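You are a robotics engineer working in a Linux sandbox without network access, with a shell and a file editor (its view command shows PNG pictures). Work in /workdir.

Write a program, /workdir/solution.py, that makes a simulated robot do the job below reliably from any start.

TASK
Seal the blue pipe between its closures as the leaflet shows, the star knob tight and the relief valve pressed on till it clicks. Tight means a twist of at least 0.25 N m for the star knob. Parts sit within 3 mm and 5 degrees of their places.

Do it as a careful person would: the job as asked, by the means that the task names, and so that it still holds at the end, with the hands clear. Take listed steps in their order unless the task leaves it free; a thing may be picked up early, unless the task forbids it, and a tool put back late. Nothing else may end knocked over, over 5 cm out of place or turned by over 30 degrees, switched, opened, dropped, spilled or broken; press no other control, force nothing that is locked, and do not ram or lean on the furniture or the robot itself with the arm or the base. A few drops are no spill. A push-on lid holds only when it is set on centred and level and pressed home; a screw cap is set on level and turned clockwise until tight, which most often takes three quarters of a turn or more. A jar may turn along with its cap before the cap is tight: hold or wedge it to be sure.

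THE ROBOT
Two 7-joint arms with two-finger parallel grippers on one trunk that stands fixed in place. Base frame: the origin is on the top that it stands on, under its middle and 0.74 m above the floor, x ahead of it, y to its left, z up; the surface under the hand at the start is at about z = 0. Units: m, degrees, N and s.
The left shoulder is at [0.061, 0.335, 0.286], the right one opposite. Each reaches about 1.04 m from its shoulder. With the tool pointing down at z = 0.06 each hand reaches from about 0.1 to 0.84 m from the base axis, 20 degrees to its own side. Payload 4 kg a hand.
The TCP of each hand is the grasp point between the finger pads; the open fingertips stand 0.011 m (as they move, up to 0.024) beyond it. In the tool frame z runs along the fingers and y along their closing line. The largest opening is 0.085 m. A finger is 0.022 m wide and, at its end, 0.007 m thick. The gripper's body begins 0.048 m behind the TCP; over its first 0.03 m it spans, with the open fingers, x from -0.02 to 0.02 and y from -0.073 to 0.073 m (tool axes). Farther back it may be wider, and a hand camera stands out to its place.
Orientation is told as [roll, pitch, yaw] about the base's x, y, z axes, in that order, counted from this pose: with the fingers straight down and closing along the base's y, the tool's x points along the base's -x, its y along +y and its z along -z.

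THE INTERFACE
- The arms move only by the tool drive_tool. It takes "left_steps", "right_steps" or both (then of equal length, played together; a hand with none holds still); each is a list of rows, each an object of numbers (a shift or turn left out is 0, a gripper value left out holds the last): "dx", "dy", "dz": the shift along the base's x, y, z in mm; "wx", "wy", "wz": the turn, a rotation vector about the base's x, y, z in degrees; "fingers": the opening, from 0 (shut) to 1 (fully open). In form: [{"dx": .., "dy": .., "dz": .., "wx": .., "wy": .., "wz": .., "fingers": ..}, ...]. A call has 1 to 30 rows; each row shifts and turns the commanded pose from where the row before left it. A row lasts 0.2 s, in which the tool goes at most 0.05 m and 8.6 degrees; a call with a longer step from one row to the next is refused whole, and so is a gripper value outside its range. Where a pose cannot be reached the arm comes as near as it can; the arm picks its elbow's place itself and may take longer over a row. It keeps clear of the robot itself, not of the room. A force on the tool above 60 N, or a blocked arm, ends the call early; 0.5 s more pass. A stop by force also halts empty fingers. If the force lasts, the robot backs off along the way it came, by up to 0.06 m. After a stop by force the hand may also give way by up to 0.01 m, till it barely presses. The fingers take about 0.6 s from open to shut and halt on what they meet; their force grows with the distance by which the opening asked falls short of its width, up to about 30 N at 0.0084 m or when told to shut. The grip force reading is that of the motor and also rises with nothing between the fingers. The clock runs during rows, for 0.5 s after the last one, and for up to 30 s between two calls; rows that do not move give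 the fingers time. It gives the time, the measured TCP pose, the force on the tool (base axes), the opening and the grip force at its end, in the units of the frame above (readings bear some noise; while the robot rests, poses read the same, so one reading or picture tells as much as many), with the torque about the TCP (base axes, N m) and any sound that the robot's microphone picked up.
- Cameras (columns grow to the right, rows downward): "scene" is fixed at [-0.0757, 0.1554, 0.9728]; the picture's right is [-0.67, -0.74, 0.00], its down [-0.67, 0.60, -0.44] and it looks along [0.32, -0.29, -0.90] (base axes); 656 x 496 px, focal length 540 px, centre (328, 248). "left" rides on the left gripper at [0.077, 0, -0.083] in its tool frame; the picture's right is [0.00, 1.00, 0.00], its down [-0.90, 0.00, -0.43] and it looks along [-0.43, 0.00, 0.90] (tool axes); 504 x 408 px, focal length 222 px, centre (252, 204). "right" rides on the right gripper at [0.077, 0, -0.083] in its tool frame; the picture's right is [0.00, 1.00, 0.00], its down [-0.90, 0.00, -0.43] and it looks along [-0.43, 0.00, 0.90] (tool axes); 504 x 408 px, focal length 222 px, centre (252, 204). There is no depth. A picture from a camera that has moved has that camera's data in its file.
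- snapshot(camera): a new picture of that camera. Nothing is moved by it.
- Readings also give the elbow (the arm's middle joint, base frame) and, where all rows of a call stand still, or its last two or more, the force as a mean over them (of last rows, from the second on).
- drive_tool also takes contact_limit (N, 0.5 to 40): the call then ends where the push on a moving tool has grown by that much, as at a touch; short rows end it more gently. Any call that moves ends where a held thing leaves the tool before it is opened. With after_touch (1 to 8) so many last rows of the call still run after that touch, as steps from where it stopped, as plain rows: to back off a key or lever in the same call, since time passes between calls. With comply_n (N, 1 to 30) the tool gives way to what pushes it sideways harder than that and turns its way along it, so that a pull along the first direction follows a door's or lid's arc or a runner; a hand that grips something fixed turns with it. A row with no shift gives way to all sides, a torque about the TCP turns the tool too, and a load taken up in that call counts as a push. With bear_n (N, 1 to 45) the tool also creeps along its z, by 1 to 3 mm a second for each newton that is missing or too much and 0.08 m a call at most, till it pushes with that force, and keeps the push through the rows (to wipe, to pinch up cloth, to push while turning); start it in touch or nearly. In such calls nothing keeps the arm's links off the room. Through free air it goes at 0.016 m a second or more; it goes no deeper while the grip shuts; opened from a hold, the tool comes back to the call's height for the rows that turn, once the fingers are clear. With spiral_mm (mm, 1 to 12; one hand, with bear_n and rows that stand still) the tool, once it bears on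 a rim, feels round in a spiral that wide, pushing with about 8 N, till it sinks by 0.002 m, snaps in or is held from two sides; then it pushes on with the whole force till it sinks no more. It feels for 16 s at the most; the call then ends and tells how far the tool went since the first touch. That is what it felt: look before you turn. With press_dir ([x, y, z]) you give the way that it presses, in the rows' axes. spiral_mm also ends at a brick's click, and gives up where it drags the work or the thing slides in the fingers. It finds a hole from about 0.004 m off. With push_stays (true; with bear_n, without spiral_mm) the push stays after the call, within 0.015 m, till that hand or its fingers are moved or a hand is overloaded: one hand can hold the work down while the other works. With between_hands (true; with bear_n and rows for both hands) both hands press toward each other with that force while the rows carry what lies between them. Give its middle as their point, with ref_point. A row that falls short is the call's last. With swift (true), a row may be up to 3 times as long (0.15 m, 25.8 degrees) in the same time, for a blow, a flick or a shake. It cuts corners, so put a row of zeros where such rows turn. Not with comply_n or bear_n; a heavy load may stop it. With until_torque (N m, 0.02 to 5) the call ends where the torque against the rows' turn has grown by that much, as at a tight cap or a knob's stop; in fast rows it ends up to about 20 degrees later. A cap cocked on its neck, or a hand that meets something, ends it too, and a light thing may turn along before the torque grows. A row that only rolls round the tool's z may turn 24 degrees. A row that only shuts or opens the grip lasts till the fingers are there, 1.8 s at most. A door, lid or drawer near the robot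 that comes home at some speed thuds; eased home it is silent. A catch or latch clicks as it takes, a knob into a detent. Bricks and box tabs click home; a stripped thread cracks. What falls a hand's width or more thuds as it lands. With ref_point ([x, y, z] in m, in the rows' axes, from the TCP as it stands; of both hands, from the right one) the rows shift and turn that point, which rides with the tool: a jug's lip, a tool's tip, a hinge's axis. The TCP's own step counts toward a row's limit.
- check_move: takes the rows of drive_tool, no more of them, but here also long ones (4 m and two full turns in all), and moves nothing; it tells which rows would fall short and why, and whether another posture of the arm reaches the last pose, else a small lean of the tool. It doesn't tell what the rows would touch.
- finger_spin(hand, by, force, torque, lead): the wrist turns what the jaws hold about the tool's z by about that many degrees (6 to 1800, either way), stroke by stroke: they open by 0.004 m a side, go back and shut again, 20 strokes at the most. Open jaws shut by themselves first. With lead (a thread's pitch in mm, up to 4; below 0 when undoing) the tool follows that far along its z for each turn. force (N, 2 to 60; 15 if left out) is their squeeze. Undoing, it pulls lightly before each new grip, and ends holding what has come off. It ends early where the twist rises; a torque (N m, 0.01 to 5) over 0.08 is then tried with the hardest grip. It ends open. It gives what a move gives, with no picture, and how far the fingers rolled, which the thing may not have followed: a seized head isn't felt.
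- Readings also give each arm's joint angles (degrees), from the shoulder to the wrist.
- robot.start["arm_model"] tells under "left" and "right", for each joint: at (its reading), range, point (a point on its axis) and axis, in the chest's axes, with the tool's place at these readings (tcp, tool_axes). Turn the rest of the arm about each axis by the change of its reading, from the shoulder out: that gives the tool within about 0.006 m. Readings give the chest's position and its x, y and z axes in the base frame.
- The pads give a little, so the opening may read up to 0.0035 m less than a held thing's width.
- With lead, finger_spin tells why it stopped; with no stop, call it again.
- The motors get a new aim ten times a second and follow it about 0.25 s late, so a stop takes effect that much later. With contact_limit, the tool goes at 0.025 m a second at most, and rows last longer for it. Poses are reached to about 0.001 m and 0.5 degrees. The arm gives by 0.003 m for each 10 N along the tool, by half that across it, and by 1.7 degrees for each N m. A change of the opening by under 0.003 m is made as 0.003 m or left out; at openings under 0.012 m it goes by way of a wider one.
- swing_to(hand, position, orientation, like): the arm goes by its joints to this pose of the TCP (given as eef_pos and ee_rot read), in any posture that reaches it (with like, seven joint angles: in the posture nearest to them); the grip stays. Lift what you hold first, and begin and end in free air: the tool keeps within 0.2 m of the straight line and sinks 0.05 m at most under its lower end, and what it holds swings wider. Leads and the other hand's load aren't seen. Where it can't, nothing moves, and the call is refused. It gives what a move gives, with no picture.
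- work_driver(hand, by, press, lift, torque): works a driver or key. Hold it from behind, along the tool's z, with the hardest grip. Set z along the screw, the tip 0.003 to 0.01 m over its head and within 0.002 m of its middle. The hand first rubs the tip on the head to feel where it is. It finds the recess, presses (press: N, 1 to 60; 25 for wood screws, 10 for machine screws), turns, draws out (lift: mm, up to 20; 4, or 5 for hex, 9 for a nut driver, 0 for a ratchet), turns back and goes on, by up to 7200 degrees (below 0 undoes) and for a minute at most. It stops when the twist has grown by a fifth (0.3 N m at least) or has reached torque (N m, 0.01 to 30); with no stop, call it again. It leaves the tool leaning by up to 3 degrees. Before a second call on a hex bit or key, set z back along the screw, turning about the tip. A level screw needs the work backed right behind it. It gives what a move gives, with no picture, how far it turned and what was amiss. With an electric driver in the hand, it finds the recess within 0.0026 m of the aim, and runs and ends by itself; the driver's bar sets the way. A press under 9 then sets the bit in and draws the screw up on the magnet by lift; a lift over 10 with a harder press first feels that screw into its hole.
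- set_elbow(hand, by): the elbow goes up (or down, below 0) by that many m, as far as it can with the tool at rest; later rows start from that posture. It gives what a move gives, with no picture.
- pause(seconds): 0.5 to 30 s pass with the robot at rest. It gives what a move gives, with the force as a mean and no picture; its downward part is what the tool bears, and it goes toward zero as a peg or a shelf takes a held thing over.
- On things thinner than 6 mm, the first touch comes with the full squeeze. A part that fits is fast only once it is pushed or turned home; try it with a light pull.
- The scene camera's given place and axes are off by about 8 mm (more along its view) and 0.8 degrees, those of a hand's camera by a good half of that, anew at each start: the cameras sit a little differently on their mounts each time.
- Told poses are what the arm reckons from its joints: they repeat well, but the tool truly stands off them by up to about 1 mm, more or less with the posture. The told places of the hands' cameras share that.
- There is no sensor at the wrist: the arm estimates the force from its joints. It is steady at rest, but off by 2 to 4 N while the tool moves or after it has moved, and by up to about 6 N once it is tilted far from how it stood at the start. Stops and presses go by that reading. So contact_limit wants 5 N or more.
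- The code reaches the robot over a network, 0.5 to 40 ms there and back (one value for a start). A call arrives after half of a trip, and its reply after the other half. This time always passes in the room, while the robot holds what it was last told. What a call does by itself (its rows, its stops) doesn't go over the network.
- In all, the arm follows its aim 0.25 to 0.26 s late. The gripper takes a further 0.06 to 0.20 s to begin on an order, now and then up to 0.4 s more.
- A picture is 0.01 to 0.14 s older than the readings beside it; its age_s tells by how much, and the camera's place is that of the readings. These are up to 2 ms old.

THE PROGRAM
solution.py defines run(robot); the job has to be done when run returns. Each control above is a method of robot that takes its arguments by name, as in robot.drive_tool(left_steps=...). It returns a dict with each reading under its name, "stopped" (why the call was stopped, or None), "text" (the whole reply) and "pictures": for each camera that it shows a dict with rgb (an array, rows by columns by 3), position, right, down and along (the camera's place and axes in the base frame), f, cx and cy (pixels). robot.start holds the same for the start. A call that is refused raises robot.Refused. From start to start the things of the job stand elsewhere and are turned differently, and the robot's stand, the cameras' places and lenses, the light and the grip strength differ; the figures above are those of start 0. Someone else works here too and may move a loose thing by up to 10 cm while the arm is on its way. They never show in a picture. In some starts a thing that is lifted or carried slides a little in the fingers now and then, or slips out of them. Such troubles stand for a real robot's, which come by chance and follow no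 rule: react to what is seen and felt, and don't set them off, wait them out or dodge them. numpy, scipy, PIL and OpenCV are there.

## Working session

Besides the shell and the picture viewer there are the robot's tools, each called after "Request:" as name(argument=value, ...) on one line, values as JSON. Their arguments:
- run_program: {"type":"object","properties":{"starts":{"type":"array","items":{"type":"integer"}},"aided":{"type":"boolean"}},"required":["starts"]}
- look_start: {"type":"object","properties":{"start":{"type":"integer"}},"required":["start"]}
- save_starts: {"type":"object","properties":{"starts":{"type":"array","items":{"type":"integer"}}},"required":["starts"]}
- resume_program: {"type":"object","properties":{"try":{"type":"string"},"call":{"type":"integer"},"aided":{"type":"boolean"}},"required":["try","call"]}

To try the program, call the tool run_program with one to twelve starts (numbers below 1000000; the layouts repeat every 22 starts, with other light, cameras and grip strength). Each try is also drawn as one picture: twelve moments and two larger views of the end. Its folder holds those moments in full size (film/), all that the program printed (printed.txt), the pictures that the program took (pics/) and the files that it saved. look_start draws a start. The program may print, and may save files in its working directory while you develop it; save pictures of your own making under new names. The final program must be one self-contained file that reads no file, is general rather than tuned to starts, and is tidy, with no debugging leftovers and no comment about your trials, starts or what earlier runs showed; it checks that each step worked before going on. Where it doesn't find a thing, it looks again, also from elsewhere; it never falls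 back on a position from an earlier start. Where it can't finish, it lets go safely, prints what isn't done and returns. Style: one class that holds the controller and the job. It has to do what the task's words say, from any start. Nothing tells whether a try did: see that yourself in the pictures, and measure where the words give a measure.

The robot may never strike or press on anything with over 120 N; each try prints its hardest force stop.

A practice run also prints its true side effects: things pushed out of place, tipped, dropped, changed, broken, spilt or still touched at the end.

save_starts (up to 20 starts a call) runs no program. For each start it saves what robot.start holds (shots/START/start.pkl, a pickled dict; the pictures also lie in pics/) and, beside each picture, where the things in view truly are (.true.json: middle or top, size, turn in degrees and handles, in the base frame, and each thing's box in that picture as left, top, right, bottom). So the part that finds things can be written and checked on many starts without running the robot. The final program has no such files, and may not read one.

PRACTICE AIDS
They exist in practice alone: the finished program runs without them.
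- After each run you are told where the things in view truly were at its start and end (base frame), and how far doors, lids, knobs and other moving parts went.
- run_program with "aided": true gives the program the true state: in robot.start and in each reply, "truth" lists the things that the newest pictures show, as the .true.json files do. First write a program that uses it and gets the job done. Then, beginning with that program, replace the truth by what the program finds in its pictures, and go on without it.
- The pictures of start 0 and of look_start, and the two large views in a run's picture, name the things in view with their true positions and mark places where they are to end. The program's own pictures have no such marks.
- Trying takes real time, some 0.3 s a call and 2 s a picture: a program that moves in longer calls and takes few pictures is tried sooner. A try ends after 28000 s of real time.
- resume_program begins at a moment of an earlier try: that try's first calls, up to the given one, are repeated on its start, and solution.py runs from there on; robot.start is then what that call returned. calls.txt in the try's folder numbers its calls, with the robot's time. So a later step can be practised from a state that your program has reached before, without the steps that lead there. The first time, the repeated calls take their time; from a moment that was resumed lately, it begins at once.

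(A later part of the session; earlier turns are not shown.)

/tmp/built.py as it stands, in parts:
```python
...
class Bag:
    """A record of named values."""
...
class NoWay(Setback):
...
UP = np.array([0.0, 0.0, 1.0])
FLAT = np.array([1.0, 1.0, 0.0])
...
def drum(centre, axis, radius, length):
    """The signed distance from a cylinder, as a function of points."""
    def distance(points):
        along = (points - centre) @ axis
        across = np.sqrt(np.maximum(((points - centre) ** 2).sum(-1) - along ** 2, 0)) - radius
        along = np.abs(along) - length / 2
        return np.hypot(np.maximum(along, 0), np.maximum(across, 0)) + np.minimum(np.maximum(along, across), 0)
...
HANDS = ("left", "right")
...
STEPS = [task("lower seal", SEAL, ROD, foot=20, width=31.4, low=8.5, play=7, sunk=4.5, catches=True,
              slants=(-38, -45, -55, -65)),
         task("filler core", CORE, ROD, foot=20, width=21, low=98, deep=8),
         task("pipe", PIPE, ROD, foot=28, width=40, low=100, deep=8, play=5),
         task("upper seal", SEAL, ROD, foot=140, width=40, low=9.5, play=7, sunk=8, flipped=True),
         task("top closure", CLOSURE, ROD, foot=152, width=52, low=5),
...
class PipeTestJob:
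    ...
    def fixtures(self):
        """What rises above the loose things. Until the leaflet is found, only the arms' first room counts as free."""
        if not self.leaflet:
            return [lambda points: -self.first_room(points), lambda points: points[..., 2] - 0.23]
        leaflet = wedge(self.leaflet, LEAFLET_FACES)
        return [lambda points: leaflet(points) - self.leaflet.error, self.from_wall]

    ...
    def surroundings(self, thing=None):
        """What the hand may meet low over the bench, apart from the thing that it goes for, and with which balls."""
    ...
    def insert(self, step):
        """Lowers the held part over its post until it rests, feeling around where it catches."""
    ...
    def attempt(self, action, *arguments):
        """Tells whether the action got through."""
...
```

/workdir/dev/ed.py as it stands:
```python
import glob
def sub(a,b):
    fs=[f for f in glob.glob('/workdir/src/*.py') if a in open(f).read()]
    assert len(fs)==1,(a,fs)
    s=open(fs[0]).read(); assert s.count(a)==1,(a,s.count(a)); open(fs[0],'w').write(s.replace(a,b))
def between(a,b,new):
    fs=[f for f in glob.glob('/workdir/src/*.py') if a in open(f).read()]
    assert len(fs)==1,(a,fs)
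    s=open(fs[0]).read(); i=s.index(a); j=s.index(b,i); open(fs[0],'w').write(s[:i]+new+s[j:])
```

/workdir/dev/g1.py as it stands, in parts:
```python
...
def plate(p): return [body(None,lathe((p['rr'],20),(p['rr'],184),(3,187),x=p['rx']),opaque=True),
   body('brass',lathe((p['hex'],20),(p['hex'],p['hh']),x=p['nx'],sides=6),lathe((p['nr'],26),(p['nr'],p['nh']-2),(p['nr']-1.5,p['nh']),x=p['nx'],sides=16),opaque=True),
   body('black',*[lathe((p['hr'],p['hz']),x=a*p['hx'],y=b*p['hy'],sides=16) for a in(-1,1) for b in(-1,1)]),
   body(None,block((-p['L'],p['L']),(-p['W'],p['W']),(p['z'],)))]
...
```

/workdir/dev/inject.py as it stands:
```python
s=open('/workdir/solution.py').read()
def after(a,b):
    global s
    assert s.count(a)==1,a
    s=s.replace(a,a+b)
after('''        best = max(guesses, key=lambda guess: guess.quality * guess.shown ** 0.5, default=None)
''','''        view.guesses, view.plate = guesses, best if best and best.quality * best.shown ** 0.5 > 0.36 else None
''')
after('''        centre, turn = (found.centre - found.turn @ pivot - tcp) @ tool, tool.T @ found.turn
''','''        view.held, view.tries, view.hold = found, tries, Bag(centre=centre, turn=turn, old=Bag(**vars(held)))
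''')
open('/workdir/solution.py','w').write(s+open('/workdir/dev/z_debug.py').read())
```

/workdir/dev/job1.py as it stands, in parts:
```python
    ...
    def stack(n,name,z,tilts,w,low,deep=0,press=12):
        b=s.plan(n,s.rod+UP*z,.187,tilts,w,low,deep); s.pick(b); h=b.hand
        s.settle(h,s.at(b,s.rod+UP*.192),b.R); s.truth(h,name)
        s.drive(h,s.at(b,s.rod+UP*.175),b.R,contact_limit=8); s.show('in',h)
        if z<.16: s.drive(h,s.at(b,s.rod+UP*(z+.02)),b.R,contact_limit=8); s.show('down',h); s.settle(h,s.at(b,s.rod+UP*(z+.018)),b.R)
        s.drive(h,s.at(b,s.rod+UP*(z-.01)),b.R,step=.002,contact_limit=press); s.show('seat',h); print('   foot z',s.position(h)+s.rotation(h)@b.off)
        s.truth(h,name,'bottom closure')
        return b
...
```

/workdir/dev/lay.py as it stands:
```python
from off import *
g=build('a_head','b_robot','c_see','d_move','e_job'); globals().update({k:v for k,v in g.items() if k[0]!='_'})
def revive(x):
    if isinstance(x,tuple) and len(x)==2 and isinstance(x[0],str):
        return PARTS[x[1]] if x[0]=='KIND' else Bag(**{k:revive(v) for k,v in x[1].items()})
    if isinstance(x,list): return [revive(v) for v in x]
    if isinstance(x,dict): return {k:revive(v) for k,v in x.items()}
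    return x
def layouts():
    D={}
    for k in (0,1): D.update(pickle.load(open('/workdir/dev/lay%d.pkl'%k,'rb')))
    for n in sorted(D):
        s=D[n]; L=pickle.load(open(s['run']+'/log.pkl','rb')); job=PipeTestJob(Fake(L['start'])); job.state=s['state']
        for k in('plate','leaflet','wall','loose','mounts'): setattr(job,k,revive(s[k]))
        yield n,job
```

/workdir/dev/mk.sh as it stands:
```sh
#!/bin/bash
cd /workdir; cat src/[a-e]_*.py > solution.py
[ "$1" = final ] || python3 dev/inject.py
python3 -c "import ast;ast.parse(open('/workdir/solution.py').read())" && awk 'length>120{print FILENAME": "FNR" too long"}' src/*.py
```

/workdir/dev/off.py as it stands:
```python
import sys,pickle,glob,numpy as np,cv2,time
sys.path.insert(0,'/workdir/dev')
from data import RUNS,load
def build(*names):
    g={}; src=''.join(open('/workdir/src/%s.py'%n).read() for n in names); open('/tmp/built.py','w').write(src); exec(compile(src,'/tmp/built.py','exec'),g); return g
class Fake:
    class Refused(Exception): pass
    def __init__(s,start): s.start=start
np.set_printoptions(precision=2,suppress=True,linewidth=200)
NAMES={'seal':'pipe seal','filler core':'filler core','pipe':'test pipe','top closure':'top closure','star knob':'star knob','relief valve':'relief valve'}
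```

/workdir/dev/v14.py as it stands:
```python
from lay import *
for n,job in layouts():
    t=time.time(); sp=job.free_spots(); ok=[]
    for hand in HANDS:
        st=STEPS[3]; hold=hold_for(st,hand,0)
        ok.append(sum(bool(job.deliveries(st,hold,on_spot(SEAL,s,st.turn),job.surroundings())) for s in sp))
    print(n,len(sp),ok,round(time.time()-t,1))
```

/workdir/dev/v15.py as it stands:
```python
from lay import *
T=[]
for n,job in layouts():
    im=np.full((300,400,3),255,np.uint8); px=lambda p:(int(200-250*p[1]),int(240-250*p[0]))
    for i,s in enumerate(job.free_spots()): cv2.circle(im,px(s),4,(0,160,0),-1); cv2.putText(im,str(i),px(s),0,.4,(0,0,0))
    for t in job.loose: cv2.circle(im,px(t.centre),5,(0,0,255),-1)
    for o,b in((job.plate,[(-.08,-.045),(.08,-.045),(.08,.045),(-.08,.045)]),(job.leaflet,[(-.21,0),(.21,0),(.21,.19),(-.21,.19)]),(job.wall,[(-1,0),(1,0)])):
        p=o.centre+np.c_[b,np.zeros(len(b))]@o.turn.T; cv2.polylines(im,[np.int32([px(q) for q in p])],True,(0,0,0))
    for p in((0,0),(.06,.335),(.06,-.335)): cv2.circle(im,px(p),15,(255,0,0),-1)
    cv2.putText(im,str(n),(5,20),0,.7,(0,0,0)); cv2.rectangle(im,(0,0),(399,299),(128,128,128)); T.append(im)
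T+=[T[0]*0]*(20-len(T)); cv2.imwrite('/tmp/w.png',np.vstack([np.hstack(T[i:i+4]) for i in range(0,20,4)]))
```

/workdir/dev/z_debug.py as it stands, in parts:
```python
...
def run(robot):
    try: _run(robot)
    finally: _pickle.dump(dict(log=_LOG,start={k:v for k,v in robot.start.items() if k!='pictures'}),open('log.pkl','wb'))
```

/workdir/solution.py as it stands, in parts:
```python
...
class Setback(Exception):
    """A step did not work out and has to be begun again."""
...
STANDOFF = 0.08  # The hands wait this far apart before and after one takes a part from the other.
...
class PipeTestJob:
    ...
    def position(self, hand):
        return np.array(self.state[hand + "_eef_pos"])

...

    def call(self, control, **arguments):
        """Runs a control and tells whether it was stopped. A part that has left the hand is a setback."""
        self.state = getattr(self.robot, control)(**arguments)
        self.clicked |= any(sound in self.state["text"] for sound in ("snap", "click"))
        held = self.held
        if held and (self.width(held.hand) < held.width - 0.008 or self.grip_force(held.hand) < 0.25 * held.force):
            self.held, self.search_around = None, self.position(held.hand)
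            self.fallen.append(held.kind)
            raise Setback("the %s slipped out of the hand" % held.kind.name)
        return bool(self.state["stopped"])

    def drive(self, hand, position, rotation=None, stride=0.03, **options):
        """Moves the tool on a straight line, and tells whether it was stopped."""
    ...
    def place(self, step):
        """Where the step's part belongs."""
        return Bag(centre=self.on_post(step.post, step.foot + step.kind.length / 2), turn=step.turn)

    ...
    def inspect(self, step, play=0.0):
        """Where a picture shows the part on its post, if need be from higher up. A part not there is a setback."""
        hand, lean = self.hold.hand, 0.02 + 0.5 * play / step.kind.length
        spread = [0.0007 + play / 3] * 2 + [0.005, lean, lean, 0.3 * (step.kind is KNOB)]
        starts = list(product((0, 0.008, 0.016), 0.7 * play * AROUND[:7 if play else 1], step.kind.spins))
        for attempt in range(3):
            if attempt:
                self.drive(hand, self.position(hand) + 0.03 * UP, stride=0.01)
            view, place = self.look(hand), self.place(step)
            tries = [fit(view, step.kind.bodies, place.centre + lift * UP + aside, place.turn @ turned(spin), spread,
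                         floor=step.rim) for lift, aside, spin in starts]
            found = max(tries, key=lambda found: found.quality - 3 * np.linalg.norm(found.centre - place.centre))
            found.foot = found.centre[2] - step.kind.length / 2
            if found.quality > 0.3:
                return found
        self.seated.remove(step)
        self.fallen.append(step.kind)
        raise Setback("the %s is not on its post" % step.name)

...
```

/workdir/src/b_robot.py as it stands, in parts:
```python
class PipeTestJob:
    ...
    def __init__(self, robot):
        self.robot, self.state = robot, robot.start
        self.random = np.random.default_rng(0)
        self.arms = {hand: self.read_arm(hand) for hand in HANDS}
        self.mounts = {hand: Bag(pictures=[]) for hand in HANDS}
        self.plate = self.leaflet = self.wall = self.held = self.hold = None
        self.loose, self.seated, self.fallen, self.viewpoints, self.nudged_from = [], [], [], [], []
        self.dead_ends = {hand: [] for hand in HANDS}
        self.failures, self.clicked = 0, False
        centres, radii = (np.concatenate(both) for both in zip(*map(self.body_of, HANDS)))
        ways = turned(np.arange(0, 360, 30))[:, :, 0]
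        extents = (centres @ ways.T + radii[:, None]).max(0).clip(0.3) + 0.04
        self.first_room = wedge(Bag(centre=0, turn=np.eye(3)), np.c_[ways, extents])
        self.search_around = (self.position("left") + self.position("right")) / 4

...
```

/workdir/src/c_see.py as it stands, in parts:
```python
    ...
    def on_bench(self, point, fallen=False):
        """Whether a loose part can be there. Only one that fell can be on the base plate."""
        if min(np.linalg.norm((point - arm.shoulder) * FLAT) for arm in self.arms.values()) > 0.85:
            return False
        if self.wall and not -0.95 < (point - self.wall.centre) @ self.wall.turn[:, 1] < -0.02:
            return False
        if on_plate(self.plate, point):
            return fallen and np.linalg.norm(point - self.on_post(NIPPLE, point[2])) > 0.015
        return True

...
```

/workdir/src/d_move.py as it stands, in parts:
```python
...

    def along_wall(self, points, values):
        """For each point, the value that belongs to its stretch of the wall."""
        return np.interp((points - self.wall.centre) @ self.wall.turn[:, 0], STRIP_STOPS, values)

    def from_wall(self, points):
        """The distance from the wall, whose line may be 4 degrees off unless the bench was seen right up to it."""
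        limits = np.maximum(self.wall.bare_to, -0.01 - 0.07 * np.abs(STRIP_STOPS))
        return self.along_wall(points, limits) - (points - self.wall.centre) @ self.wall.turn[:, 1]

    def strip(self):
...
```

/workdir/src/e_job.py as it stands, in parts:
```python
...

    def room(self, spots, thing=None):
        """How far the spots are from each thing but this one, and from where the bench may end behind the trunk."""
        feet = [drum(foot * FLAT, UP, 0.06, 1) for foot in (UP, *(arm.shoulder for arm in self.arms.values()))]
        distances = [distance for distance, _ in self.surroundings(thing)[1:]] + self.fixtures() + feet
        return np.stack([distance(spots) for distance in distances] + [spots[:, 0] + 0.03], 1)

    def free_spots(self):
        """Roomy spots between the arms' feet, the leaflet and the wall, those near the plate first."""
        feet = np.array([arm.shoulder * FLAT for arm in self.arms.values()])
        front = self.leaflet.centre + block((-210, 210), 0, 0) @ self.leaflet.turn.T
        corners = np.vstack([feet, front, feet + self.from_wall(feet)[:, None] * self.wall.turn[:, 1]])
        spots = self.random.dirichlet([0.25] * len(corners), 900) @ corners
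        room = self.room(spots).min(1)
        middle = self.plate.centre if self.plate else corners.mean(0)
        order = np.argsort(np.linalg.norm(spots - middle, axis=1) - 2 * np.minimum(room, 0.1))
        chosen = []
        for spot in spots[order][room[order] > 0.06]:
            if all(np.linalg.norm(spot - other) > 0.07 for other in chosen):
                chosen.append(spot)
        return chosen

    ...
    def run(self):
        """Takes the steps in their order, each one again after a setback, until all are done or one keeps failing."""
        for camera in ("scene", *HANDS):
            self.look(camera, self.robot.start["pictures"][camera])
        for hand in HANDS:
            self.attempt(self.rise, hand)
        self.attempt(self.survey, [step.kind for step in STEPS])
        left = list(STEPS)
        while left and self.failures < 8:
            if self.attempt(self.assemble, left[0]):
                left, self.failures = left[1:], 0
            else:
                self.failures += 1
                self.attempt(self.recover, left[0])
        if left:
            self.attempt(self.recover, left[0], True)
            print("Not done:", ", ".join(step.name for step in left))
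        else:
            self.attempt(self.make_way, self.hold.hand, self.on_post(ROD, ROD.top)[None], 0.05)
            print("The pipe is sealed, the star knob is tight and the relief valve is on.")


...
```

View /tmp/w.png

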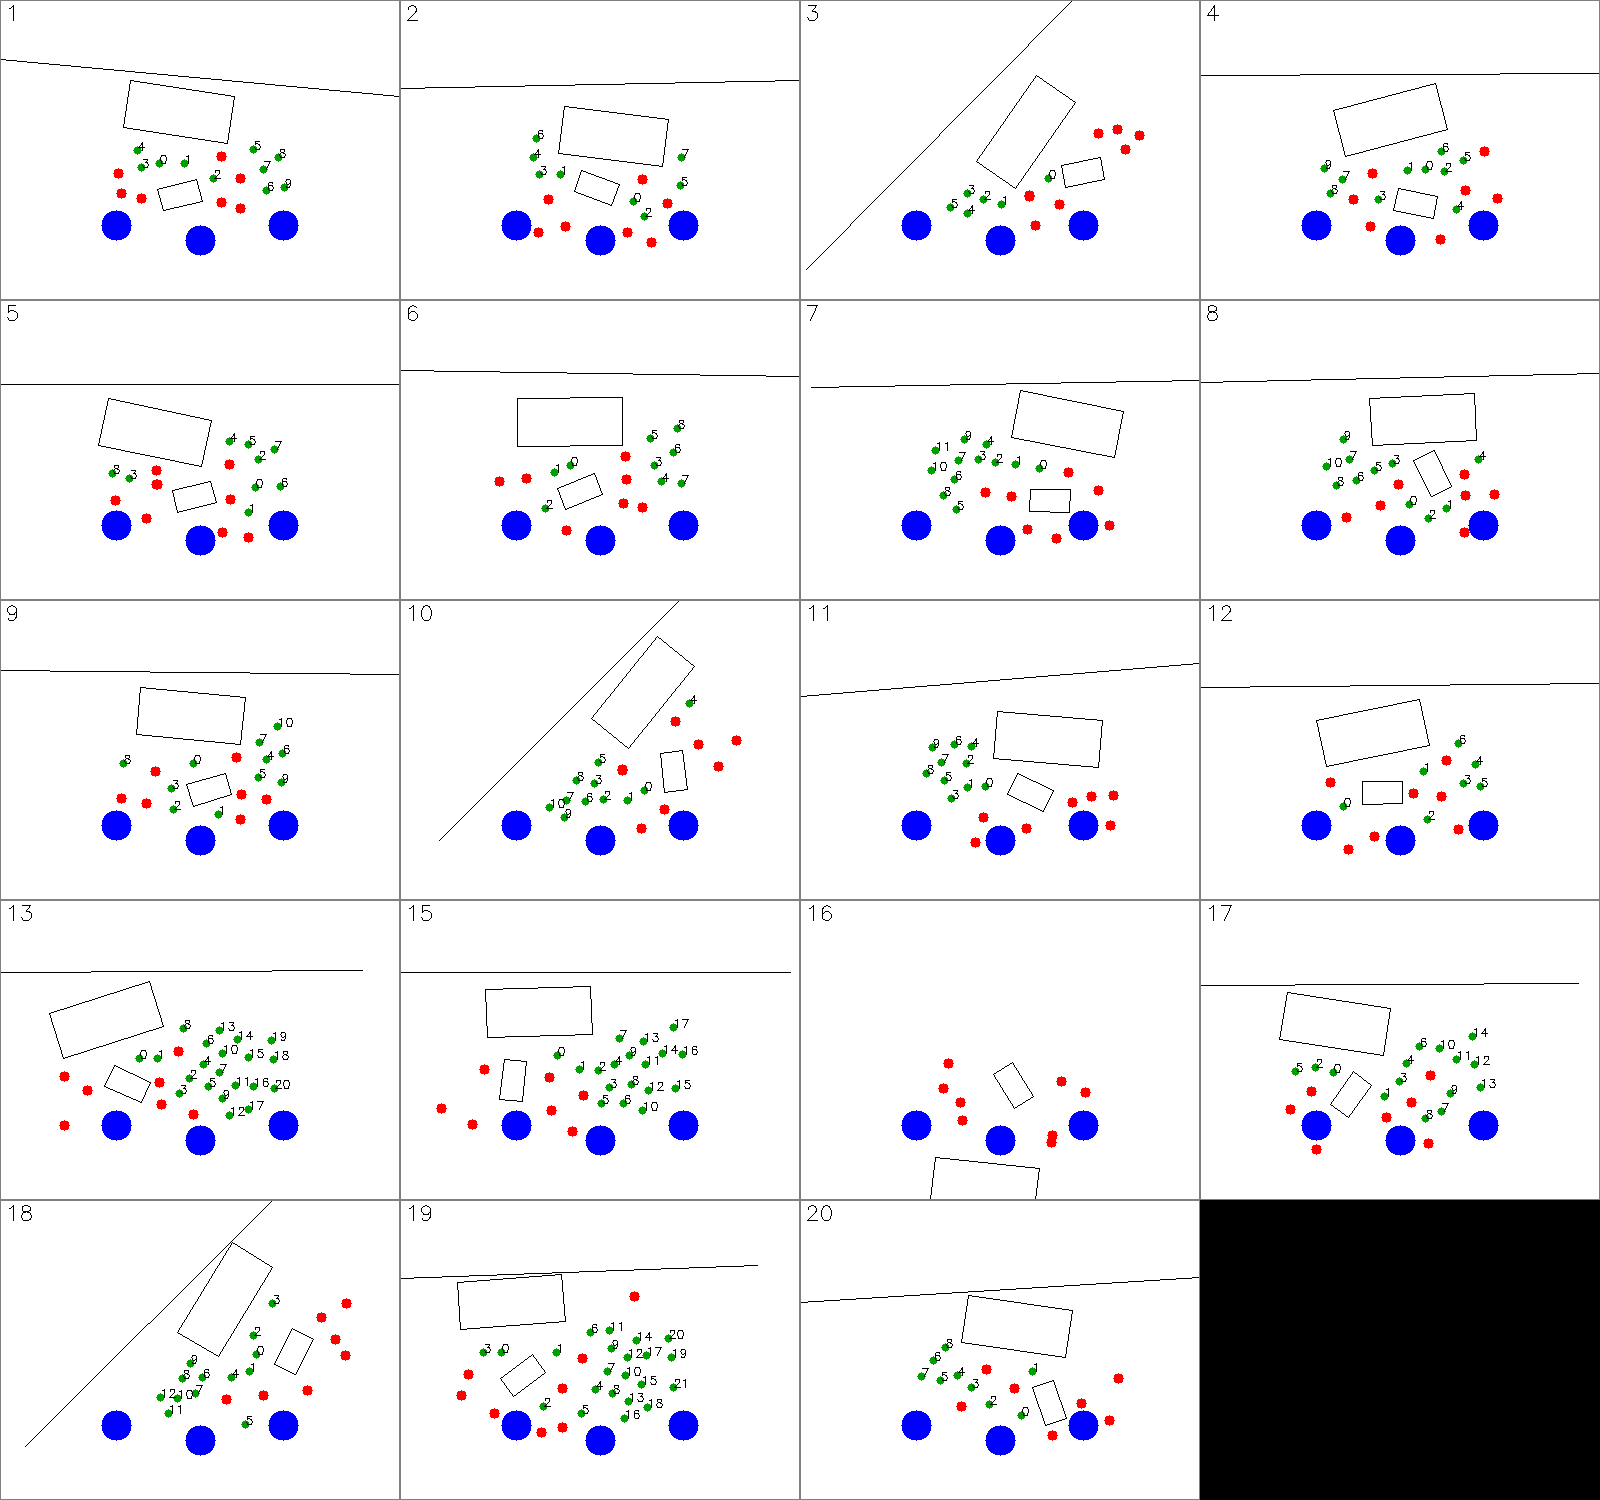

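```bash
cd /workdir; python3 - <<'EOF'
import sys; sys.path.insert(0,'/workdir/dev')
from ed import *
between('''    def room(self, spots, thing=None):''','''        chosen = []''','''    def depth(self, points):
        """How far in front of the wall's line the points are."""
        return (self.wall.centre - points) @ self.wall.turn[:, 1]

    def room(self, spots, thing=None):
        """How far the spots are from each thing but this one, and from where the bench may end at its front."""
        feet = [drum(foot, UP, 0.06, 1) for foot in self.feet]
        distances = [distance for distance, _ in self.surroundings(thing)[1:]] + self.fixtures() + feet
        edge = self.depth(self.landmarks).max() + 0.03
        return np.stack([distance(spots) for distance in distances] + [edge - self.depth(spots)], 1)

    def free_spots(self):
        """Roomy spots among the bench's landmarks or between them and the wall, those near the plate first."""
        spots = self.random.dirichlet([0.15] * len(self.landmarks), 900) @ self.landmarks
        spots += (self.random.random(len(spots)) ** 3 * self.depth(spots))[:, None] * self.wall.turn[:, 1]
        room, middle = self.room(spots).min(1), self.plate.centre if self.plate else self.landmarks.mean(0)
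        order = np.argsort(np.linalg.norm(spots - middle, axis=1) - 2 * np.minimum(room, 0.1))
''')
sub('''        return self.along_wall(points, limits) - (points - self.wall.centre) @ self.wall.turn[:, 1]
''','''        return self.depth(points) + self.along_wall(points, limits)
''')
sub('''    def depth(self, points):
        """How far in front of the wall's line the points are."""
        return (self.wall.centre - points) @ self.wall.turn[:, 1]

''','')
sub('''    def along_wall(self, points, values):''','''    def depth(self, points):
        """How far in front of the wall's line the points are."""
        return (self.wall.centre - points) @ self.wall.turn[:, 1]

    def along_wall(self, points, values):''')
sub('''        if self.wall and not -0.95 < (point - self.wall.centre) @ self.wall.turn[:, 1] < -0.02:''','''        if self.wall and not 0.02 < self.depth(point) < 0.95:''')
sub('''        self.mounts = {hand: Bag(pictures=[]) for hand in HANDS}
''','''        self.mounts = {hand: Bag(pictures=[]) for hand in HANDS}
        self.feet = np.array([UP, *(arm.shoulder for arm in self.arms.values())]) * FLAT
        self.landmarks = self.feet  # Points that are known to be on the bench.
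''')
sub('''        self.attempt(self.survey, [step.kind for step in STEPS])
''','''        self.attempt(self.survey, [step.kind for step in STEPS])
        self.landmarks = np.vstack([self.feet, *(thing.centre * FLAT for thing in self.loose if thing.error < 0.005)])
''')
EOF
dev/mk.sh; cd dev; sed -i 's/^        yield n,job/        job.landmarks=np.vstack([job.feet, *(t.centre * FLAT for t in job.loose if t.error < 0.005)])\n        yield n,job/' lay.py; python3 v14.py; python3 v15.py
```

```text
1 7 [7, 6] 0.8
2 7 [3, 3] 0.5
3 7 [3, 5] 0.6
4 12 [8, 9] 1.2
5 5 [3, 3] 0.4
6 6 [4, 3] 0.5
7 11 [7, 9] 1.0
8 13 [9, 8] 1.2
9 9 [6, 7] 0.8
10 11 [9, 8] 1.1
11 8 [4, 7] 0.7
12 6 [4, 3] 0.5
13 19 [14, 12] 1.5
15 17 [14, 9] 1.4
16 6 [5, 3] 0.5
17 13 [8, 7] 1.1
18 17 [8, 15] 1.5
19 19 [17, 11] 1.7
20 13 [4, 7] 0.9
```

View /tmp/w.png

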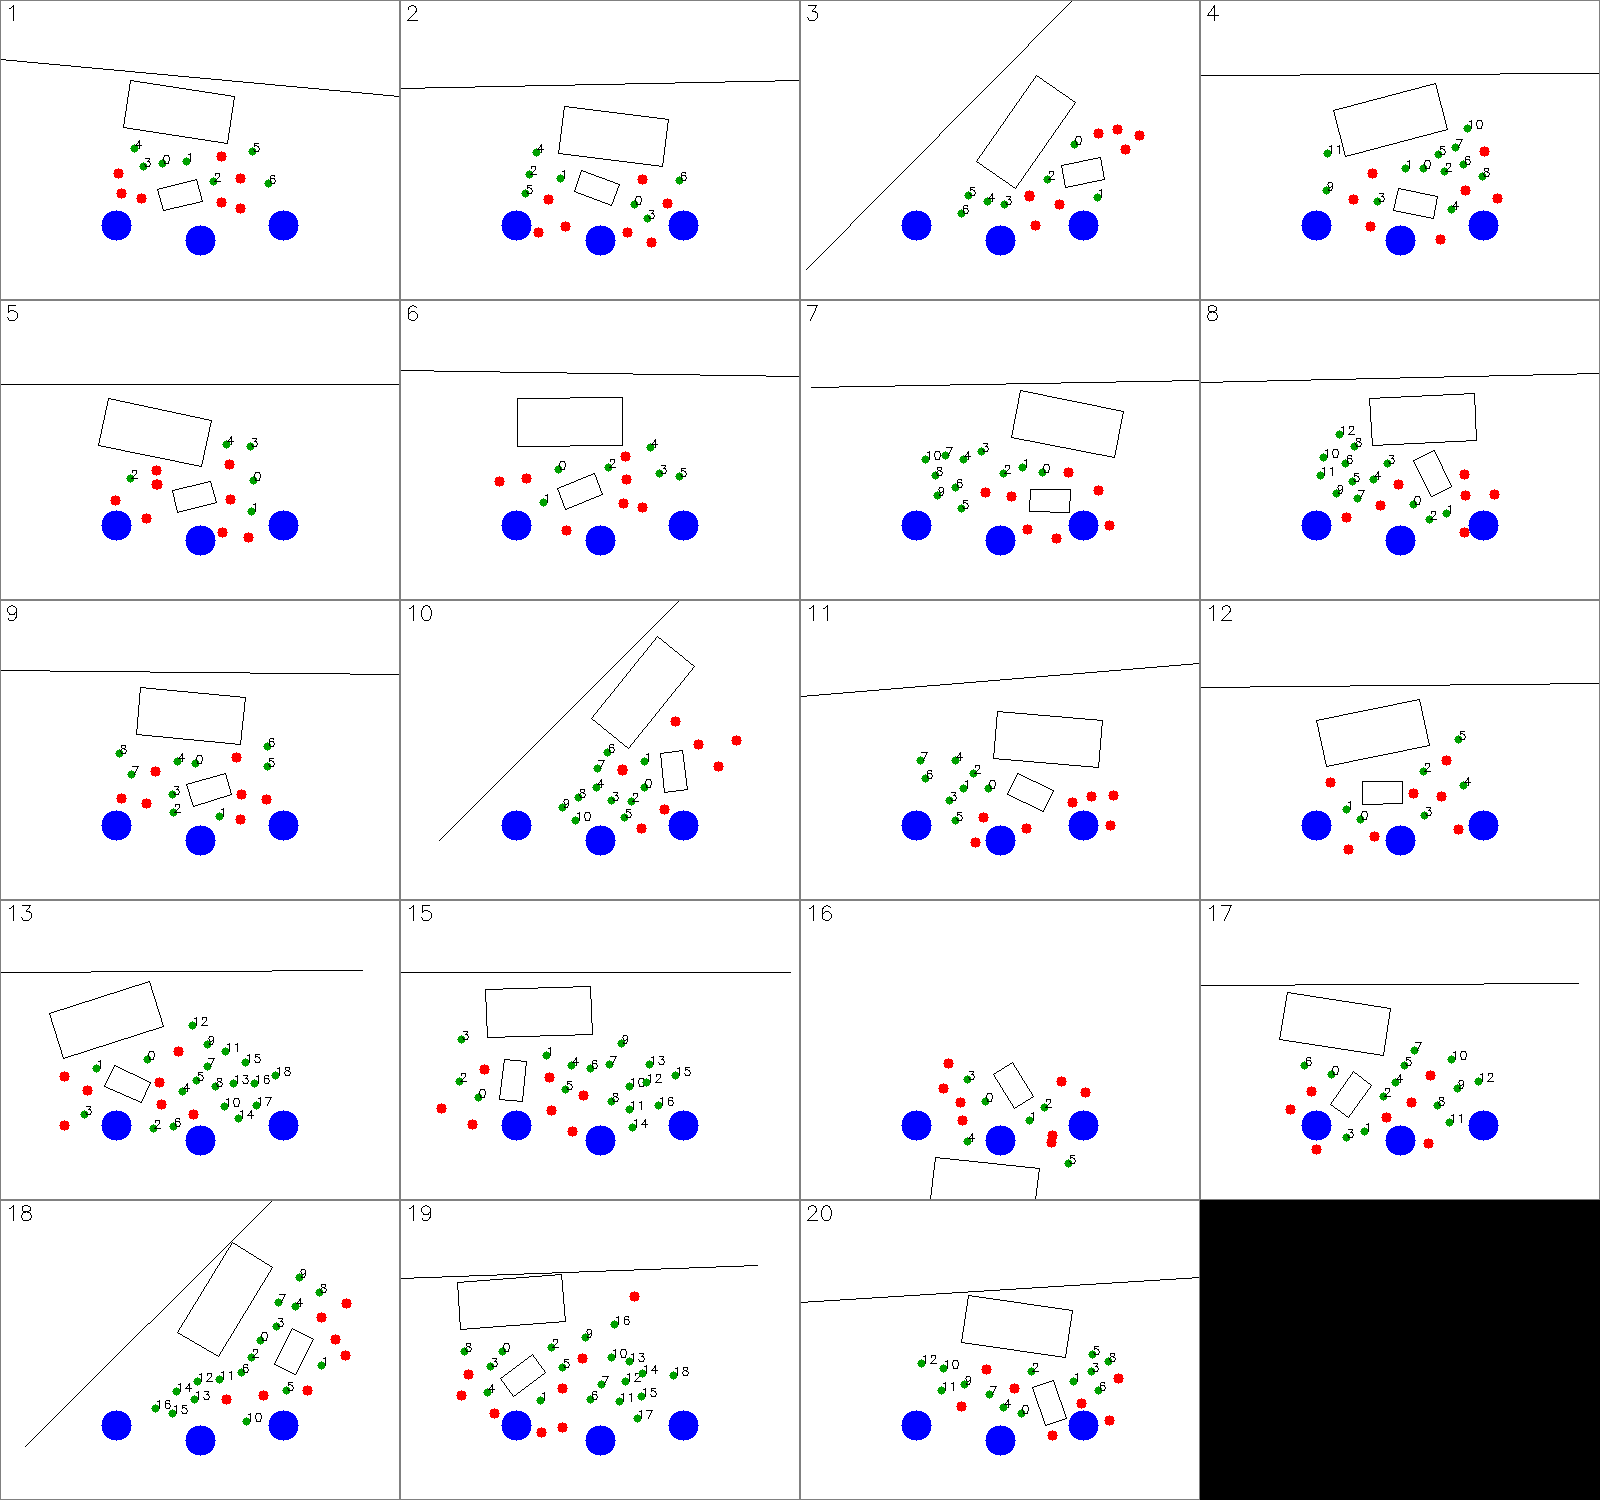

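```bash
cd /workdir; python3 - <<'EOF'
import sys; sys.path.insert(0,'/workdir/dev')
from ed import *
sub('''        finally:
            self.drive(taker, position - STANDOFF''','''        finally:
            if not self.held:
                self.lose(step.kind, position)
            self.drive(taker, position - STANDOFF''')
sub('''            self.held, self.search_around = None, self.position(held.hand)
            self.fallen.append(held.kind)
''','''            self.lose(held.kind, self.position(held.hand))
''')
sub('''        self.fallen.append(step.kind)
        raise Setback("the %s is not on its post" % step.name)''','''        self.lose(step.kind, place.centre)
        raise Setback("the %s is not on its post" % step.name)''')
sub('''    def call(self, control, **arguments):''','''    def lose(self, kind, where):
        """Notes that a part has fallen, and where to search for it first."""
        self.held, self.search_around = None, where
        self.fallen.append(kind)

    def call(self, control, **arguments):''')
EOF
dev/mk.sh; cat dev/z_lean.py >> solution.py; cat dev/z_debug.py | head -80
```

```text
# ---- debug
import time as _time
np.set_printoptions(precision=1, suppress=True, linewidth=200)
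_NAMES={'seal':'pipe seal','filler core':'filler core','pipe':'test pipe','top closure':'top closure','star knob':'star knob','relief valve':'relief valve'}
import pickle as _pickle
_LOG=[]
import builtins as _b
_F=open('debug.txt','w')
def print(*a):
    _b.print(*a,file=_F,flush=True)
    if str(a[0]).startswith(('Setback','Not done','The pipe','TEST')): _b.print(*a)
def _wrap(name, after=None, before=None):
    old=getattr(PipeTestJob,name)
    def new(s,*a,**k):
        if before: before(s,*a,**k)
        try: r=old(s,*a,**k)
        except Setback:
            if name=='call': after(s,None,*a,**k)
            raise
        if after: after(s,r,*a,**k)
        return r
    setattr(PipeTestJob,name,new)
def _call(s,r,control,**k):
    st=s.state; hand=k.get('hand') or ('left' if 'left_steps' in k else 'right')
    snd=[l for l in st['text'].split('\n') if not any(l.startswith(x) for x in('left_','right_','chest','time_s','left joints','right joints'))]
    rows=k.get(hand+'_steps'); what=control if not rows else 'drive %dx%s %s'%(len(rows),{a:round(b,2) for a,b in rows[0].items() if abs(b)>.005 or a=='fingers'},{a:b for a,b in k.items() if 'steps' not in a} or '')
    dev=' dev%.0f'%np.abs(np.array(k['like'])-st[hand+'_joint angles']).max() if 'like' in k else ''
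    print('   %6.1f %s %s%s ->'%(st['time_s'],hand[0],what,dev),1000*s.position(hand),st[hand+'_ee_rot'],'F',st[hand+'_contact_force'],'w',round(1000*s.width(hand),1),st[hand+'_grip_force'],snd or '')
_wrap('call',_call)
_n=[0]; _V=[0]
def _err(c,name):
    T=[x for x in _LOG[-1]['truth'] or [] if x['name']==name]
    if not T: return ''
    x=min(T,key=lambda x:np.linalg.norm(c-x['centre'])); return ' e%s'%(1000*(c-x['centre']))+(' T%d'%x['tilt'] if x.get('tilt',0)%180 else '')
def _look(s,camera,picture=None):
    truth=s.robot.start.get('truth')
    if picture is None:
        r=s.robot.snapshot(camera=camera); picture=r['pictures'][camera]; truth=r.get('truth'); _n[0]+=1
    import copy
    _LOG.append(dict(cam=camera,n=_n[0],state={k:v for k,v in s.state.items() if k not in('pictures','truth','arm_model')},pic={k:v for k,v in picture.items() if k!='rgb'},truth=truth,
        held=s.held and dict(kind=s.held.kind.name,hand=s.held.hand,centre=s.held.centre,turn=s.held.turn,tc=s.held.centre,tt=s.held.turn),seated=len(s.seated),plate=s.plate and (s.plate.centre,s.plate.turn)))
    t=_time.process_time(); v=_old_look(s,camera,picture); out=[]
    if camera in HANDS: _LOG[-1]['mount']=(s.mounts[camera].origin,s.mounts[camera].axes)
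    err=_err
    if v.plate: out.append('plate q%.2f s%.2f u%.1f %s yaw%.1f%s'%(v.plate.quality,v.plate.shown,1000*v.plate.error,1000*v.plate.centre[:2],heading(v.plate.turn[:,0]),err(v.plate.centre+.0935*UP,'bottom closure')))
    else: out.append('noplate %s'%[(round(float(g.quality),2),round(g.shown,2)) for g in v.guesses])
    if s.held and s.held.hand==camera:
        h=s.held; out.append('HELD q%s s%.2f d%s r%s%s'%([round(float(x),2) for x in np.reshape([x.quality for x in v.tries],(7,-1)).max(1)],v.held.shown,1000*(v.hold.centre-v.hold.old.centre),np.degrees(np.cross(v.hold.old.turn[:,2],v.hold.turn[:,2])),err(s.position(camera)+s.rotation(camera)@v.hold.centre,_NAMES[h.kind.name]))+(' ADOPT' if h.centre is v.hold.centre else '')+' now'+err(s.position(camera)+s.rotation(camera)@h.centre,_NAMES[h.kind.name]))
    print('   LOOK %d %s %.1fs'%(_n[0],camera,_time.process_time()-t),' | '.join(out))
    if not s.held: print('        ',' | '.join('%s%s%s p%d q%.2f l%.2f u%.1f%s'%('*' if getattr(x,'view',0) is v else '',x.kind.name.split()[-1],(1000*x.centre[:2]).round(),angle_between(x.turn[:,2],UP),x.credit,x.lead,1000*x.error,err(x.centre,_NAMES.get(x.kind.name)) if getattr(x,'view',0) is v else '') for x in s.loose))
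    _V[0]=v
    return v
_old_look=PipeTestJob.look; PipeTestJob.look=_look
def _plan(s,r,step,thing,goal,*a):
    if not hasattr(thing,"error") or not goal or goal.centre[2]<step.foot or not hasattr(goal,"turn") or hasattr(goal,"kind"): return
    print('  PLAN',step.name,1000*thing.centre,'none' if not r else '%s cost %.2f pick %.2f drop %.2f tilt %.0f slant %.0f'%(r.hold.hand,r.cost,r.pick.cost,r.drop.cost,angle_between(r.pick.rotation[:,2],-UP),angle_between(r.drop.rotation[:,2],-UP)),r and np.degrees(r.pick.path[0]))
_wrap('plan',_plan)
_wrap('assemble',before=lambda s,step:print('STEP',step.name,s.state['time_s']))
_wrap('lower',lambda s,r,step,*a:print('      foot %.1f (rest %.1f)'%(1000*s.foot_height(),1000*step.rest)))
_wrap('settle',lambda s,r,hand,*a:print('      joints',np.degrees(s.joints(hand))))
_wrap('inspect',lambda s,r,step,*a:print('      SEAT %s foot %.1f (rest %.1f, home %.1f) q%.2f s%.2f'%(step.name,1000*r.foot,1000*step.rest,1000*step.foot,r.quality,r.shown),1000*(r.centre-s.place(step).centre)[:2],'tilt %.0f'%angle_between(r.turn[:,2],step.turn[:,2]),_err(r.centre,_NAMES[step.kind.name])))
_run=run
def run(robot):
    try: _run(robot)
    finally: _pickle.dump(dict(log=_LOG,start={k:v for k,v in robot.start.items() if k!='pictures'}),open('log.pkl','wb'))
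```

Request:
run_program(starts=[13,17,4,16,3,9], aided=true)

```text
start 13: the program ran to its end; ended at 1308 s after 709 calls; force stops 0; side effects: none; picture: runs/043_start13/film.png
truly, at the start (base frame, m): bottom closure middle [0.222, 0.289, 0.094], turned -115.0 degrees; pipe seal middle [0.197, 0.451, 0.008], turned -101.0 degrees; filler core middle [0.253, 0.541, 0.065], turned -103.0 degrees; test pipe middle [0.059, 0.543, 0.06], turned -96.0 degrees; pipe seal middle [0.143, 0.155, 0.008], turned -104.0 degrees; top closure middle [0.101, 0.026, 0.01], turned -78.0 degrees; star knob middle [0.229, 0.161, 0.012], turned -97.0 degrees; relief valve middle [0.353, 0.087, 0.011], turned -16.0 degrees; leaflet middle [0.477, 0.379, 0.133], turned -72.0 degrees; reagent bottle middle [0.59, -0.14, 0.078], turned -105.0 degrees; core peg middle [0.253, 0.541, 0.016], turned -103.0 degrees
truly, at the end (base frame, m): bottom closure middle [0.222, 0.289, 0.094], turned -115.0 degrees; pipe seal middle [0.232, 0.309, 0.028], turned 45.0 degrees; test pipe middle [0.232, 0.309, 0.088], turned 174.0 degrees; top closure middle [0.231, 0.309, 0.162], turned 71.0 degrees; star knob middle [0.232, 0.309, 0.191], turned 63.0 degrees; relief valve middle [0.353, 0.087, 0.011], turned -16.0 degrees; leaflet middle [0.477, 0.379, 0.133], turned -72.0 degrees; core peg middle [0.253, 0.541, 0.016], turned -103.0 degrees
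Setback: no hand can take the top closure to its place
Setback: no hand can take the top closure to its place
Setback: it found no way there; nothing moved
Setback: no hand can take the top closure to its place
Setback: it found no way there; nothing moved
Setback: it found no way there; nothing moved
Setback: it found no way there; nothing moved
Setback: the star knob is not to be seen
Setback: the star knob is not where it was
TEST COMPLETE

start 17: the program ran to its end; ended at 812 s after 450 calls; force stops 0; side effects: none; picture: runs/043_start17/film.png
truly, at the start (base frame, m): bottom closure middle [0.181, 0.196, 0.094], turned 144.0 degrees; pipe seal middle [-0.037, 0.335, 0.008], turned -122.0 degrees; filler core middle [0.192, 0.355, 0.065], turned -72.0 degrees; test pipe middle [0.122, 0.438, 0.06], turned -61.0 degrees; pipe seal middle [0.149, -0.047, 0.008], turned -91.0 degrees; top closure middle [-0.013, -0.114, 0.01], turned -83.0 degrees; star knob middle [0.09, 0.056, 0.012], turned -80.0 degrees; relief valve middle [0.255, -0.121, 0.011], turned 146.0 degrees; leaflet middle [0.461, 0.255, 0.133], turned -99.0 degrees
truly, at the end (base frame, m): bottom closure middle [0.181, 0.196, 0.094], turned 144.0 degrees; pipe seal middle [0.198, 0.183, 0.028], turned 174.0 degrees; test pipe middle [0.199, 0.183, 0.088], turned -60.0 degrees; pipe seal middle [0.199, 0.183, 0.148], turned -165.0 degrees; top closure middle [0.094, 0.19, 0.024], turned 132.0 degrees; star knob middle [0.09, 0.056, 0.012], turned -80.0 degrees; relief valve middle [0.255, -0.121, 0.011], turned 146.0 degrees; core peg middle [0.192, 0.355, 0.016], turned -72.0 degrees; leaflet middle [0.461, 0.255, 0.133], turned -99.0 degrees
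Setback: the top closure is not where it was
Setback: the top closure is not where it was
Setback: the top closure is not to be seen
Setback: the top closure is not where it was
Setback: the top closure is not where it was
Setback: the top closure is not where it was
Setback: the top closure is not where it was
Setback: the top closure is not where it was
Not done: top closure, star knob, relief valve

start 4: the program ran to its end; ended at 677 s after 362 calls; force stops 0; side effects: none; picture: runs/043_start4/film.png
truly, at the start (base frame, m): bottom closure middle [0.145, -0.063, 0.094], turned -101.0 degrees; pipe seal middle [0.055, 0.118, 0.008], turned 10.0 degrees; filler core middle [0.265, 0.109, 0.065], turned -69.0 degrees; test pipe middle [0.163, 0.187, 0.06], turned -89.0 degrees; pipe seal middle [0.003, -0.163, 0.008], turned -103.0 degrees; top closure middle [0.165, -0.39, 0.01], turned -113.0 degrees; star knob middle [0.2, -0.26, 0.012], turned 99.0 degrees; relief valve middle [0.355, -0.338, 0.011], turned -138.0 degrees; leaflet middle [0.477, 0.038, 0.133], turned -76.0 degrees; core peg middle [0.265, 0.109, 0.016], turned -69.0 degrees; reagent bottle middle [0.59, -0.54, 0.078], turned -105.0 degrees; retain box middle [0.59, -0.72, 0.038], turned -93.0 degrees
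truly, at the end (base frame, m): bottom closure middle [0.145, -0.063, 0.094], turned -101.0 degrees; test pipe middle [0.149, -0.041, 0.088], turned -29.0 degrees; pipe seal middle [0.149, -0.041, 0.028], turned 42.0 degrees; top closure middle [0.149, -0.041, 0.162], turned 8.0 degrees; star knob middle [0.091, -0.035, 0.018], turned 68.0 degrees; relief valve middle [0.355, -0.338, 0.011], turned -138.0 degrees; core peg middle [0.265, 0.109, 0.016], turned -69.0 degrees; leaflet middle [0.477, 0.038, 0.133], turned -76.0 degrees
Setback: the seal is not to be seen
Setback: no hand gets to the star knob
Setback: no hand gets to the star knob
Setback: no hand gets to the star knob
Setback: no hand gets to the star knob
Setback: no hand gets to the star knob
Setback: no hand gets to the star knob
Setback: no hand gets to the star knob
Setback: no hand gets to the star knob
Not done: star knob, relief valve

start 16: the program ran to its end; ended at 687 s after 379 calls; force stops 0; side effects: none; picture: runs/043_start16/film.png
truly, at the start (base frame, m): bottom closure middle [0.219, -0.053, 0.094], turned 31.0 degrees; pipe seal middle [0.234, -0.247, 0.008], turned -4.0 degrees; filler core middle [0.019, -0.209, 0.065], turned 123.0 degrees; test pipe middle [0.19, -0.341, 0.06], turned -103.0 degrees; pipe seal middle [0.149, 0.159, 0.008], turned 65.0 degrees; top closure middle [0.308, 0.205, 0.01], turned 60.0 degrees; star knob middle [0.076, 0.149, 0.012], turned 107.0 degrees; relief valve middle [0.205, 0.227, 0.011], turned -4.0 degrees
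truly, at the end (base frame, m): bottom closure middle [0.219, -0.054, 0.094], turned 31.0 degrees; pipe seal middle [0.134, -0.04, 0.017], turned -123.0 degrees; filler core middle [0.2, -0.065, 0.077], turned 134.0 degrees; test pipe middle [0.201, -0.065, 0.088], turned -163.0 degrees; pipe seal middle [0.2, -0.065, 0.028], turned -27.0 degrees; top closure middle [0.308, 0.205, 0.01], turned 60.0 degrees; star knob middle [0.076, 0.149, 0.012], turned 107.0 degrees; relief valve middle [0.205, 0.227, 0.011], turned -4.0 degrees; leaflet middle [-0.182, 0.058, 0.133], turned 83.0 degrees; core peg middle [0.019, -0.208, 0.016], turned 123.0 degrees; reagent bottle middle [-0.24, 0.39, 0.078], turned 75.0 degrees
Setback: no hand gets to the seal
Setback: no hand gets to the seal
Setback: the filler core does not go into its place
Setback: the filler core does not go into its place
Setback: no hand gets to the seal
Setback: no hand gets to the seal
Setback: no hand gets to the seal
Setback: no hand gets to the seal
Setback: no hand gets to the seal
Setback: no hand gets to the seal
Setback: no hand gets to the seal
Setback: no hand gets to the seal
Not done: upper seal, top closure, star knob, relief valve

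start 3: the program ran to its end; ended at 706 s after 394 calls; force stops 0; side effects: none; picture: runs/043_start3/film.png
truly, at the start (base frame, m): bottom closure middle [0.27, -0.331, 0.094], turned 102.0 degrees; pipe seal middle [0.142, -0.236, 0.008], turned -107.0 degrees; filler core middle [0.175, -0.117, 0.065], turned -59.0 degrees; test pipe middle [0.059, -0.143, 0.06], turned -29.0 degrees; pipe seal middle [0.36, -0.502, 0.008], turned -64.0 degrees; top closure middle [0.417, -0.557, 0.01], turned -21.0 degrees; star knob middle [0.425, -0.392, 0.012], turned -25.0 degrees; relief valve middle [0.439, -0.47, 0.011], turned 23.0 degrees; leaflet middle [0.431, -0.103, 0.133], turned -35.0 degrees
truly, at the end (base frame, m): bottom closure middle [0.27, -0.331, 0.094], turned 102.0 degrees; pipe seal middle [0.274, -0.353, 0.028], turned 14.0 degrees; test pipe middle [0.274, -0.352, 0.088], turned 49.0 degrees; pipe seal middle [0.274, -0.353, 0.148], turned -165.0 degrees; top closure middle [0.275, -0.353, 0.162], turned -109.0 degrees; star knob middle [0.275, -0.353, 0.191], turned 49.0 degrees; relief valve middle [0.439, -0.47, 0.011], turned 23.0 degrees; leaflet middle [0.431, -0.103, 0.133], turned -35.0 degrees; core peg middle [0.175, -0.117, 0.016], turned -59.0 degrees
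Setback: the seal slipped out of the hand
Setback: the seal slipped out of the hand
Setback: the pipe slipped out of the hand
Setback: the star knob is not where it was
Setback: the star knob is not where it was
TEST COMPLETE

start 9: the program ran to its end; ended at 585 s after 335 calls; force stops 0; side effects: none; picture: runs/043_start9/film.png
truly, at the start (base frame, m): bottom closure middle [0.201, -0.037, 0.094], turned -73.0 degrees; pipe seal middle [0.146, 0.215, 0.008], turned -68.0 degrees; filler core middle [0.275, 0.179, 0.065], turned -82.0 degrees; test pipe middle [0.168, 0.318, 0.06], turned -110.0 degrees; pipe seal middle [0.085, -0.16, 0.008], turned -77.0 degrees; top closure middle [0.165, -0.265, 0.01], turned -115.0 degrees; star knob middle [0.183, -0.167, 0.012], turned -65.0 degrees; relief valve middle [0.328, -0.145, 0.011], turned 148.0 degrees; leaflet middle [0.491, 0.04, 0.133], turned -96.0 degrees; reagent bottle middle [0.59, -0.44, 0.078], turned -105.0 degrees; core peg middle [0.275, 0.179, 0.016], turned -82.0 degrees
truly, at the end (base frame, m): bottom closure middle [0.201, -0.037, 0.094], turned -73.0 degrees; pipe seal middle [0.195, -0.017, 0.028], turned 74.0 degrees; test pipe middle [0.195, -0.017, 0.088], turned -81.0 degrees; top closure middle [0.195, -0.017, 0.162], turned 4.0 degrees; star knob middle [0.194, -0.016, 0.191], turned 97.0 degrees; relief valve middle [0.328, -0.145, 0.011], turned 148.0 degrees; core peg middle [0.275, 0.179, 0.016], turned -82.0 degrees; leaflet middle [0.491, 0.04, 0.133], turned -96.0 degrees
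Setback: no hand gets to the seal
Setback: the seal is not where it was
TEST COMPLETE
```

```bash
cd /workdir; grep -n "Setback\|SEAT\|ADOPT\|STEP\|PLAN\|TRUTH" runs/043_start16/debug.txt | cut -c1-250 | head -50
```

```text
16:STEP lower seal 12.3
81:  TRUTH leaning [('pipe seal', [0.146, -0.033, 0.018], 114), ('pipe seal', [0.149, 0.159, 0.008], 180)]
82:  TRUTH seen [(array([149., 160.,   8.]), 180, np.float64(0.9)), (array([147., -34.,  20.]), 90, np.float64(0.76))]
83:  PLAN lower seal [146.6 -33.6  20. ] none None
84:Setback: no hand gets to the seal
89:STEP lower seal 113.7
94:  PLAN lower seal [146.  -31.9  20. ] none None
95:Setback: no hand gets to the seal
98:STEP lower seal 121.4
105:  PLAN lower seal [145. -26.  20.] none None
160:  PLAN lower seal [179.6  95.3   8. ] right cost 2.30 pick 0.21 drop 0.73 tilt 38 slant 38 [ 31.3  56.4 -30.5  97.7 -13.5  46.4 -57.2]
161:  PLAN lower seal [147.2 -33.7  20.5] none None
206:      SEAT lower seal foot 19.0 (rest 20.0, home 20.0) q0.76 s0.51 [-0.7 -0.2] tilt 1  e[-1. -0. -1.]
208:STEP filler core 286.9
209:  PLAN filler core [  19.  -208.1   65. ] left cost 1.75 pick 0.42 drop 0.47 tilt 15 slant 15 [ 72.3  39.4 -40.1  98.2  46.6  45.1 120. ]
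232:   LOOK 37 left 1.2s plate q0.69 s0.66 u3.6 [218.7 -54.5] yaw31.2 e[-0.3 -0.5 -0.5] | HELD q[0.42, 0.51, 0.5, 0.55, 0.5, 0.48, 0.52] s0.94 d[ 0.4 -0.6 12.4] r[ 0.3 -2.8 -0.1] e[ -0.2  -3.3 -11.8] ADOPT now e[ -0.2  -3.3 -11.8]
282:Setback: the filler core does not go into its place
286:STEP filler core 357.2
335:Setback: the filler core does not go into its place
351:STEP filler core 423.6
352:  PLAN filler core [179.   80.1  57. ] right cost 1.29 pick 0.10 drop 0.60 tilt 15 slant 15 [  31.7   35.   -45.1  111.6   17.5   36.7 -128.4]
391:      SEAT filler core foot 20.6 (rest 20.0, home 20.0) q0.65 s1.00 [ 0.3 -0.4] tilt 2  e[ 0.9 -1.   0.6]
393:STEP pipe 480.1
394:  PLAN pipe [ 191.  -340.4   60. ] right cost 1.83 pick 0.46 drop 0.31 tilt 30 slant 30 [-24.2  31.3 -51.7 133.4  27.6  61.9 -20.7]
432:      SEAT pipe foot 27.6 (rest 28.0, home 28.0) q0.51 s1.00 [0.1 0. ] tilt 1  e[-1.1  0.6 -0.4]
434:STEP upper seal 524.4
435:  TRUTH leaning [('pipe seal', [0.146, -0.033, 0.018], 116), ('pipe seal', [0.2, -0.065, 0.028], 0)]
436:  TRUTH seen [(array([147., -34.,  18.]), 115, np.float64(0.71))]
437:  PLAN upper seal [146.6 -33.6  18.1] none None
438:Setback: no hand gets to the seal
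443:STEP upper seal 527.2
450:  PLAN upper seal [145.7 -34.   20. ] none None
451:Setback: no hand gets to the seal
454:STEP upper seal 542.7
458:  PLAN upper seal [146.5 -34.1  18.2] none None
459:Setback: no hand gets to the seal
462:STEP upper seal 550.2
470:  PLAN upper seal [147.2 -33.4  18.1] none None
471:Setback: no hand gets to the seal
474:STEP upper seal 566.6
479:  PLAN upper seal [145.7 -33.1  18.1] none None
480:Setback: no hand gets to the seal
483:STEP upper seal 573.0
505:  PLAN upper seal [142.2 -35.8  20. ] none None
506:Setback: no hand gets to the seal
509:STEP upper seal 614.2
515:  PLAN upper seal [142.9 -30.6  20. ] none None
516:Setback: no hand gets to the seal
519:STEP upper seal 626.4
548:  PLAN upper seal [136.4 -38.8  21.5] none None
```

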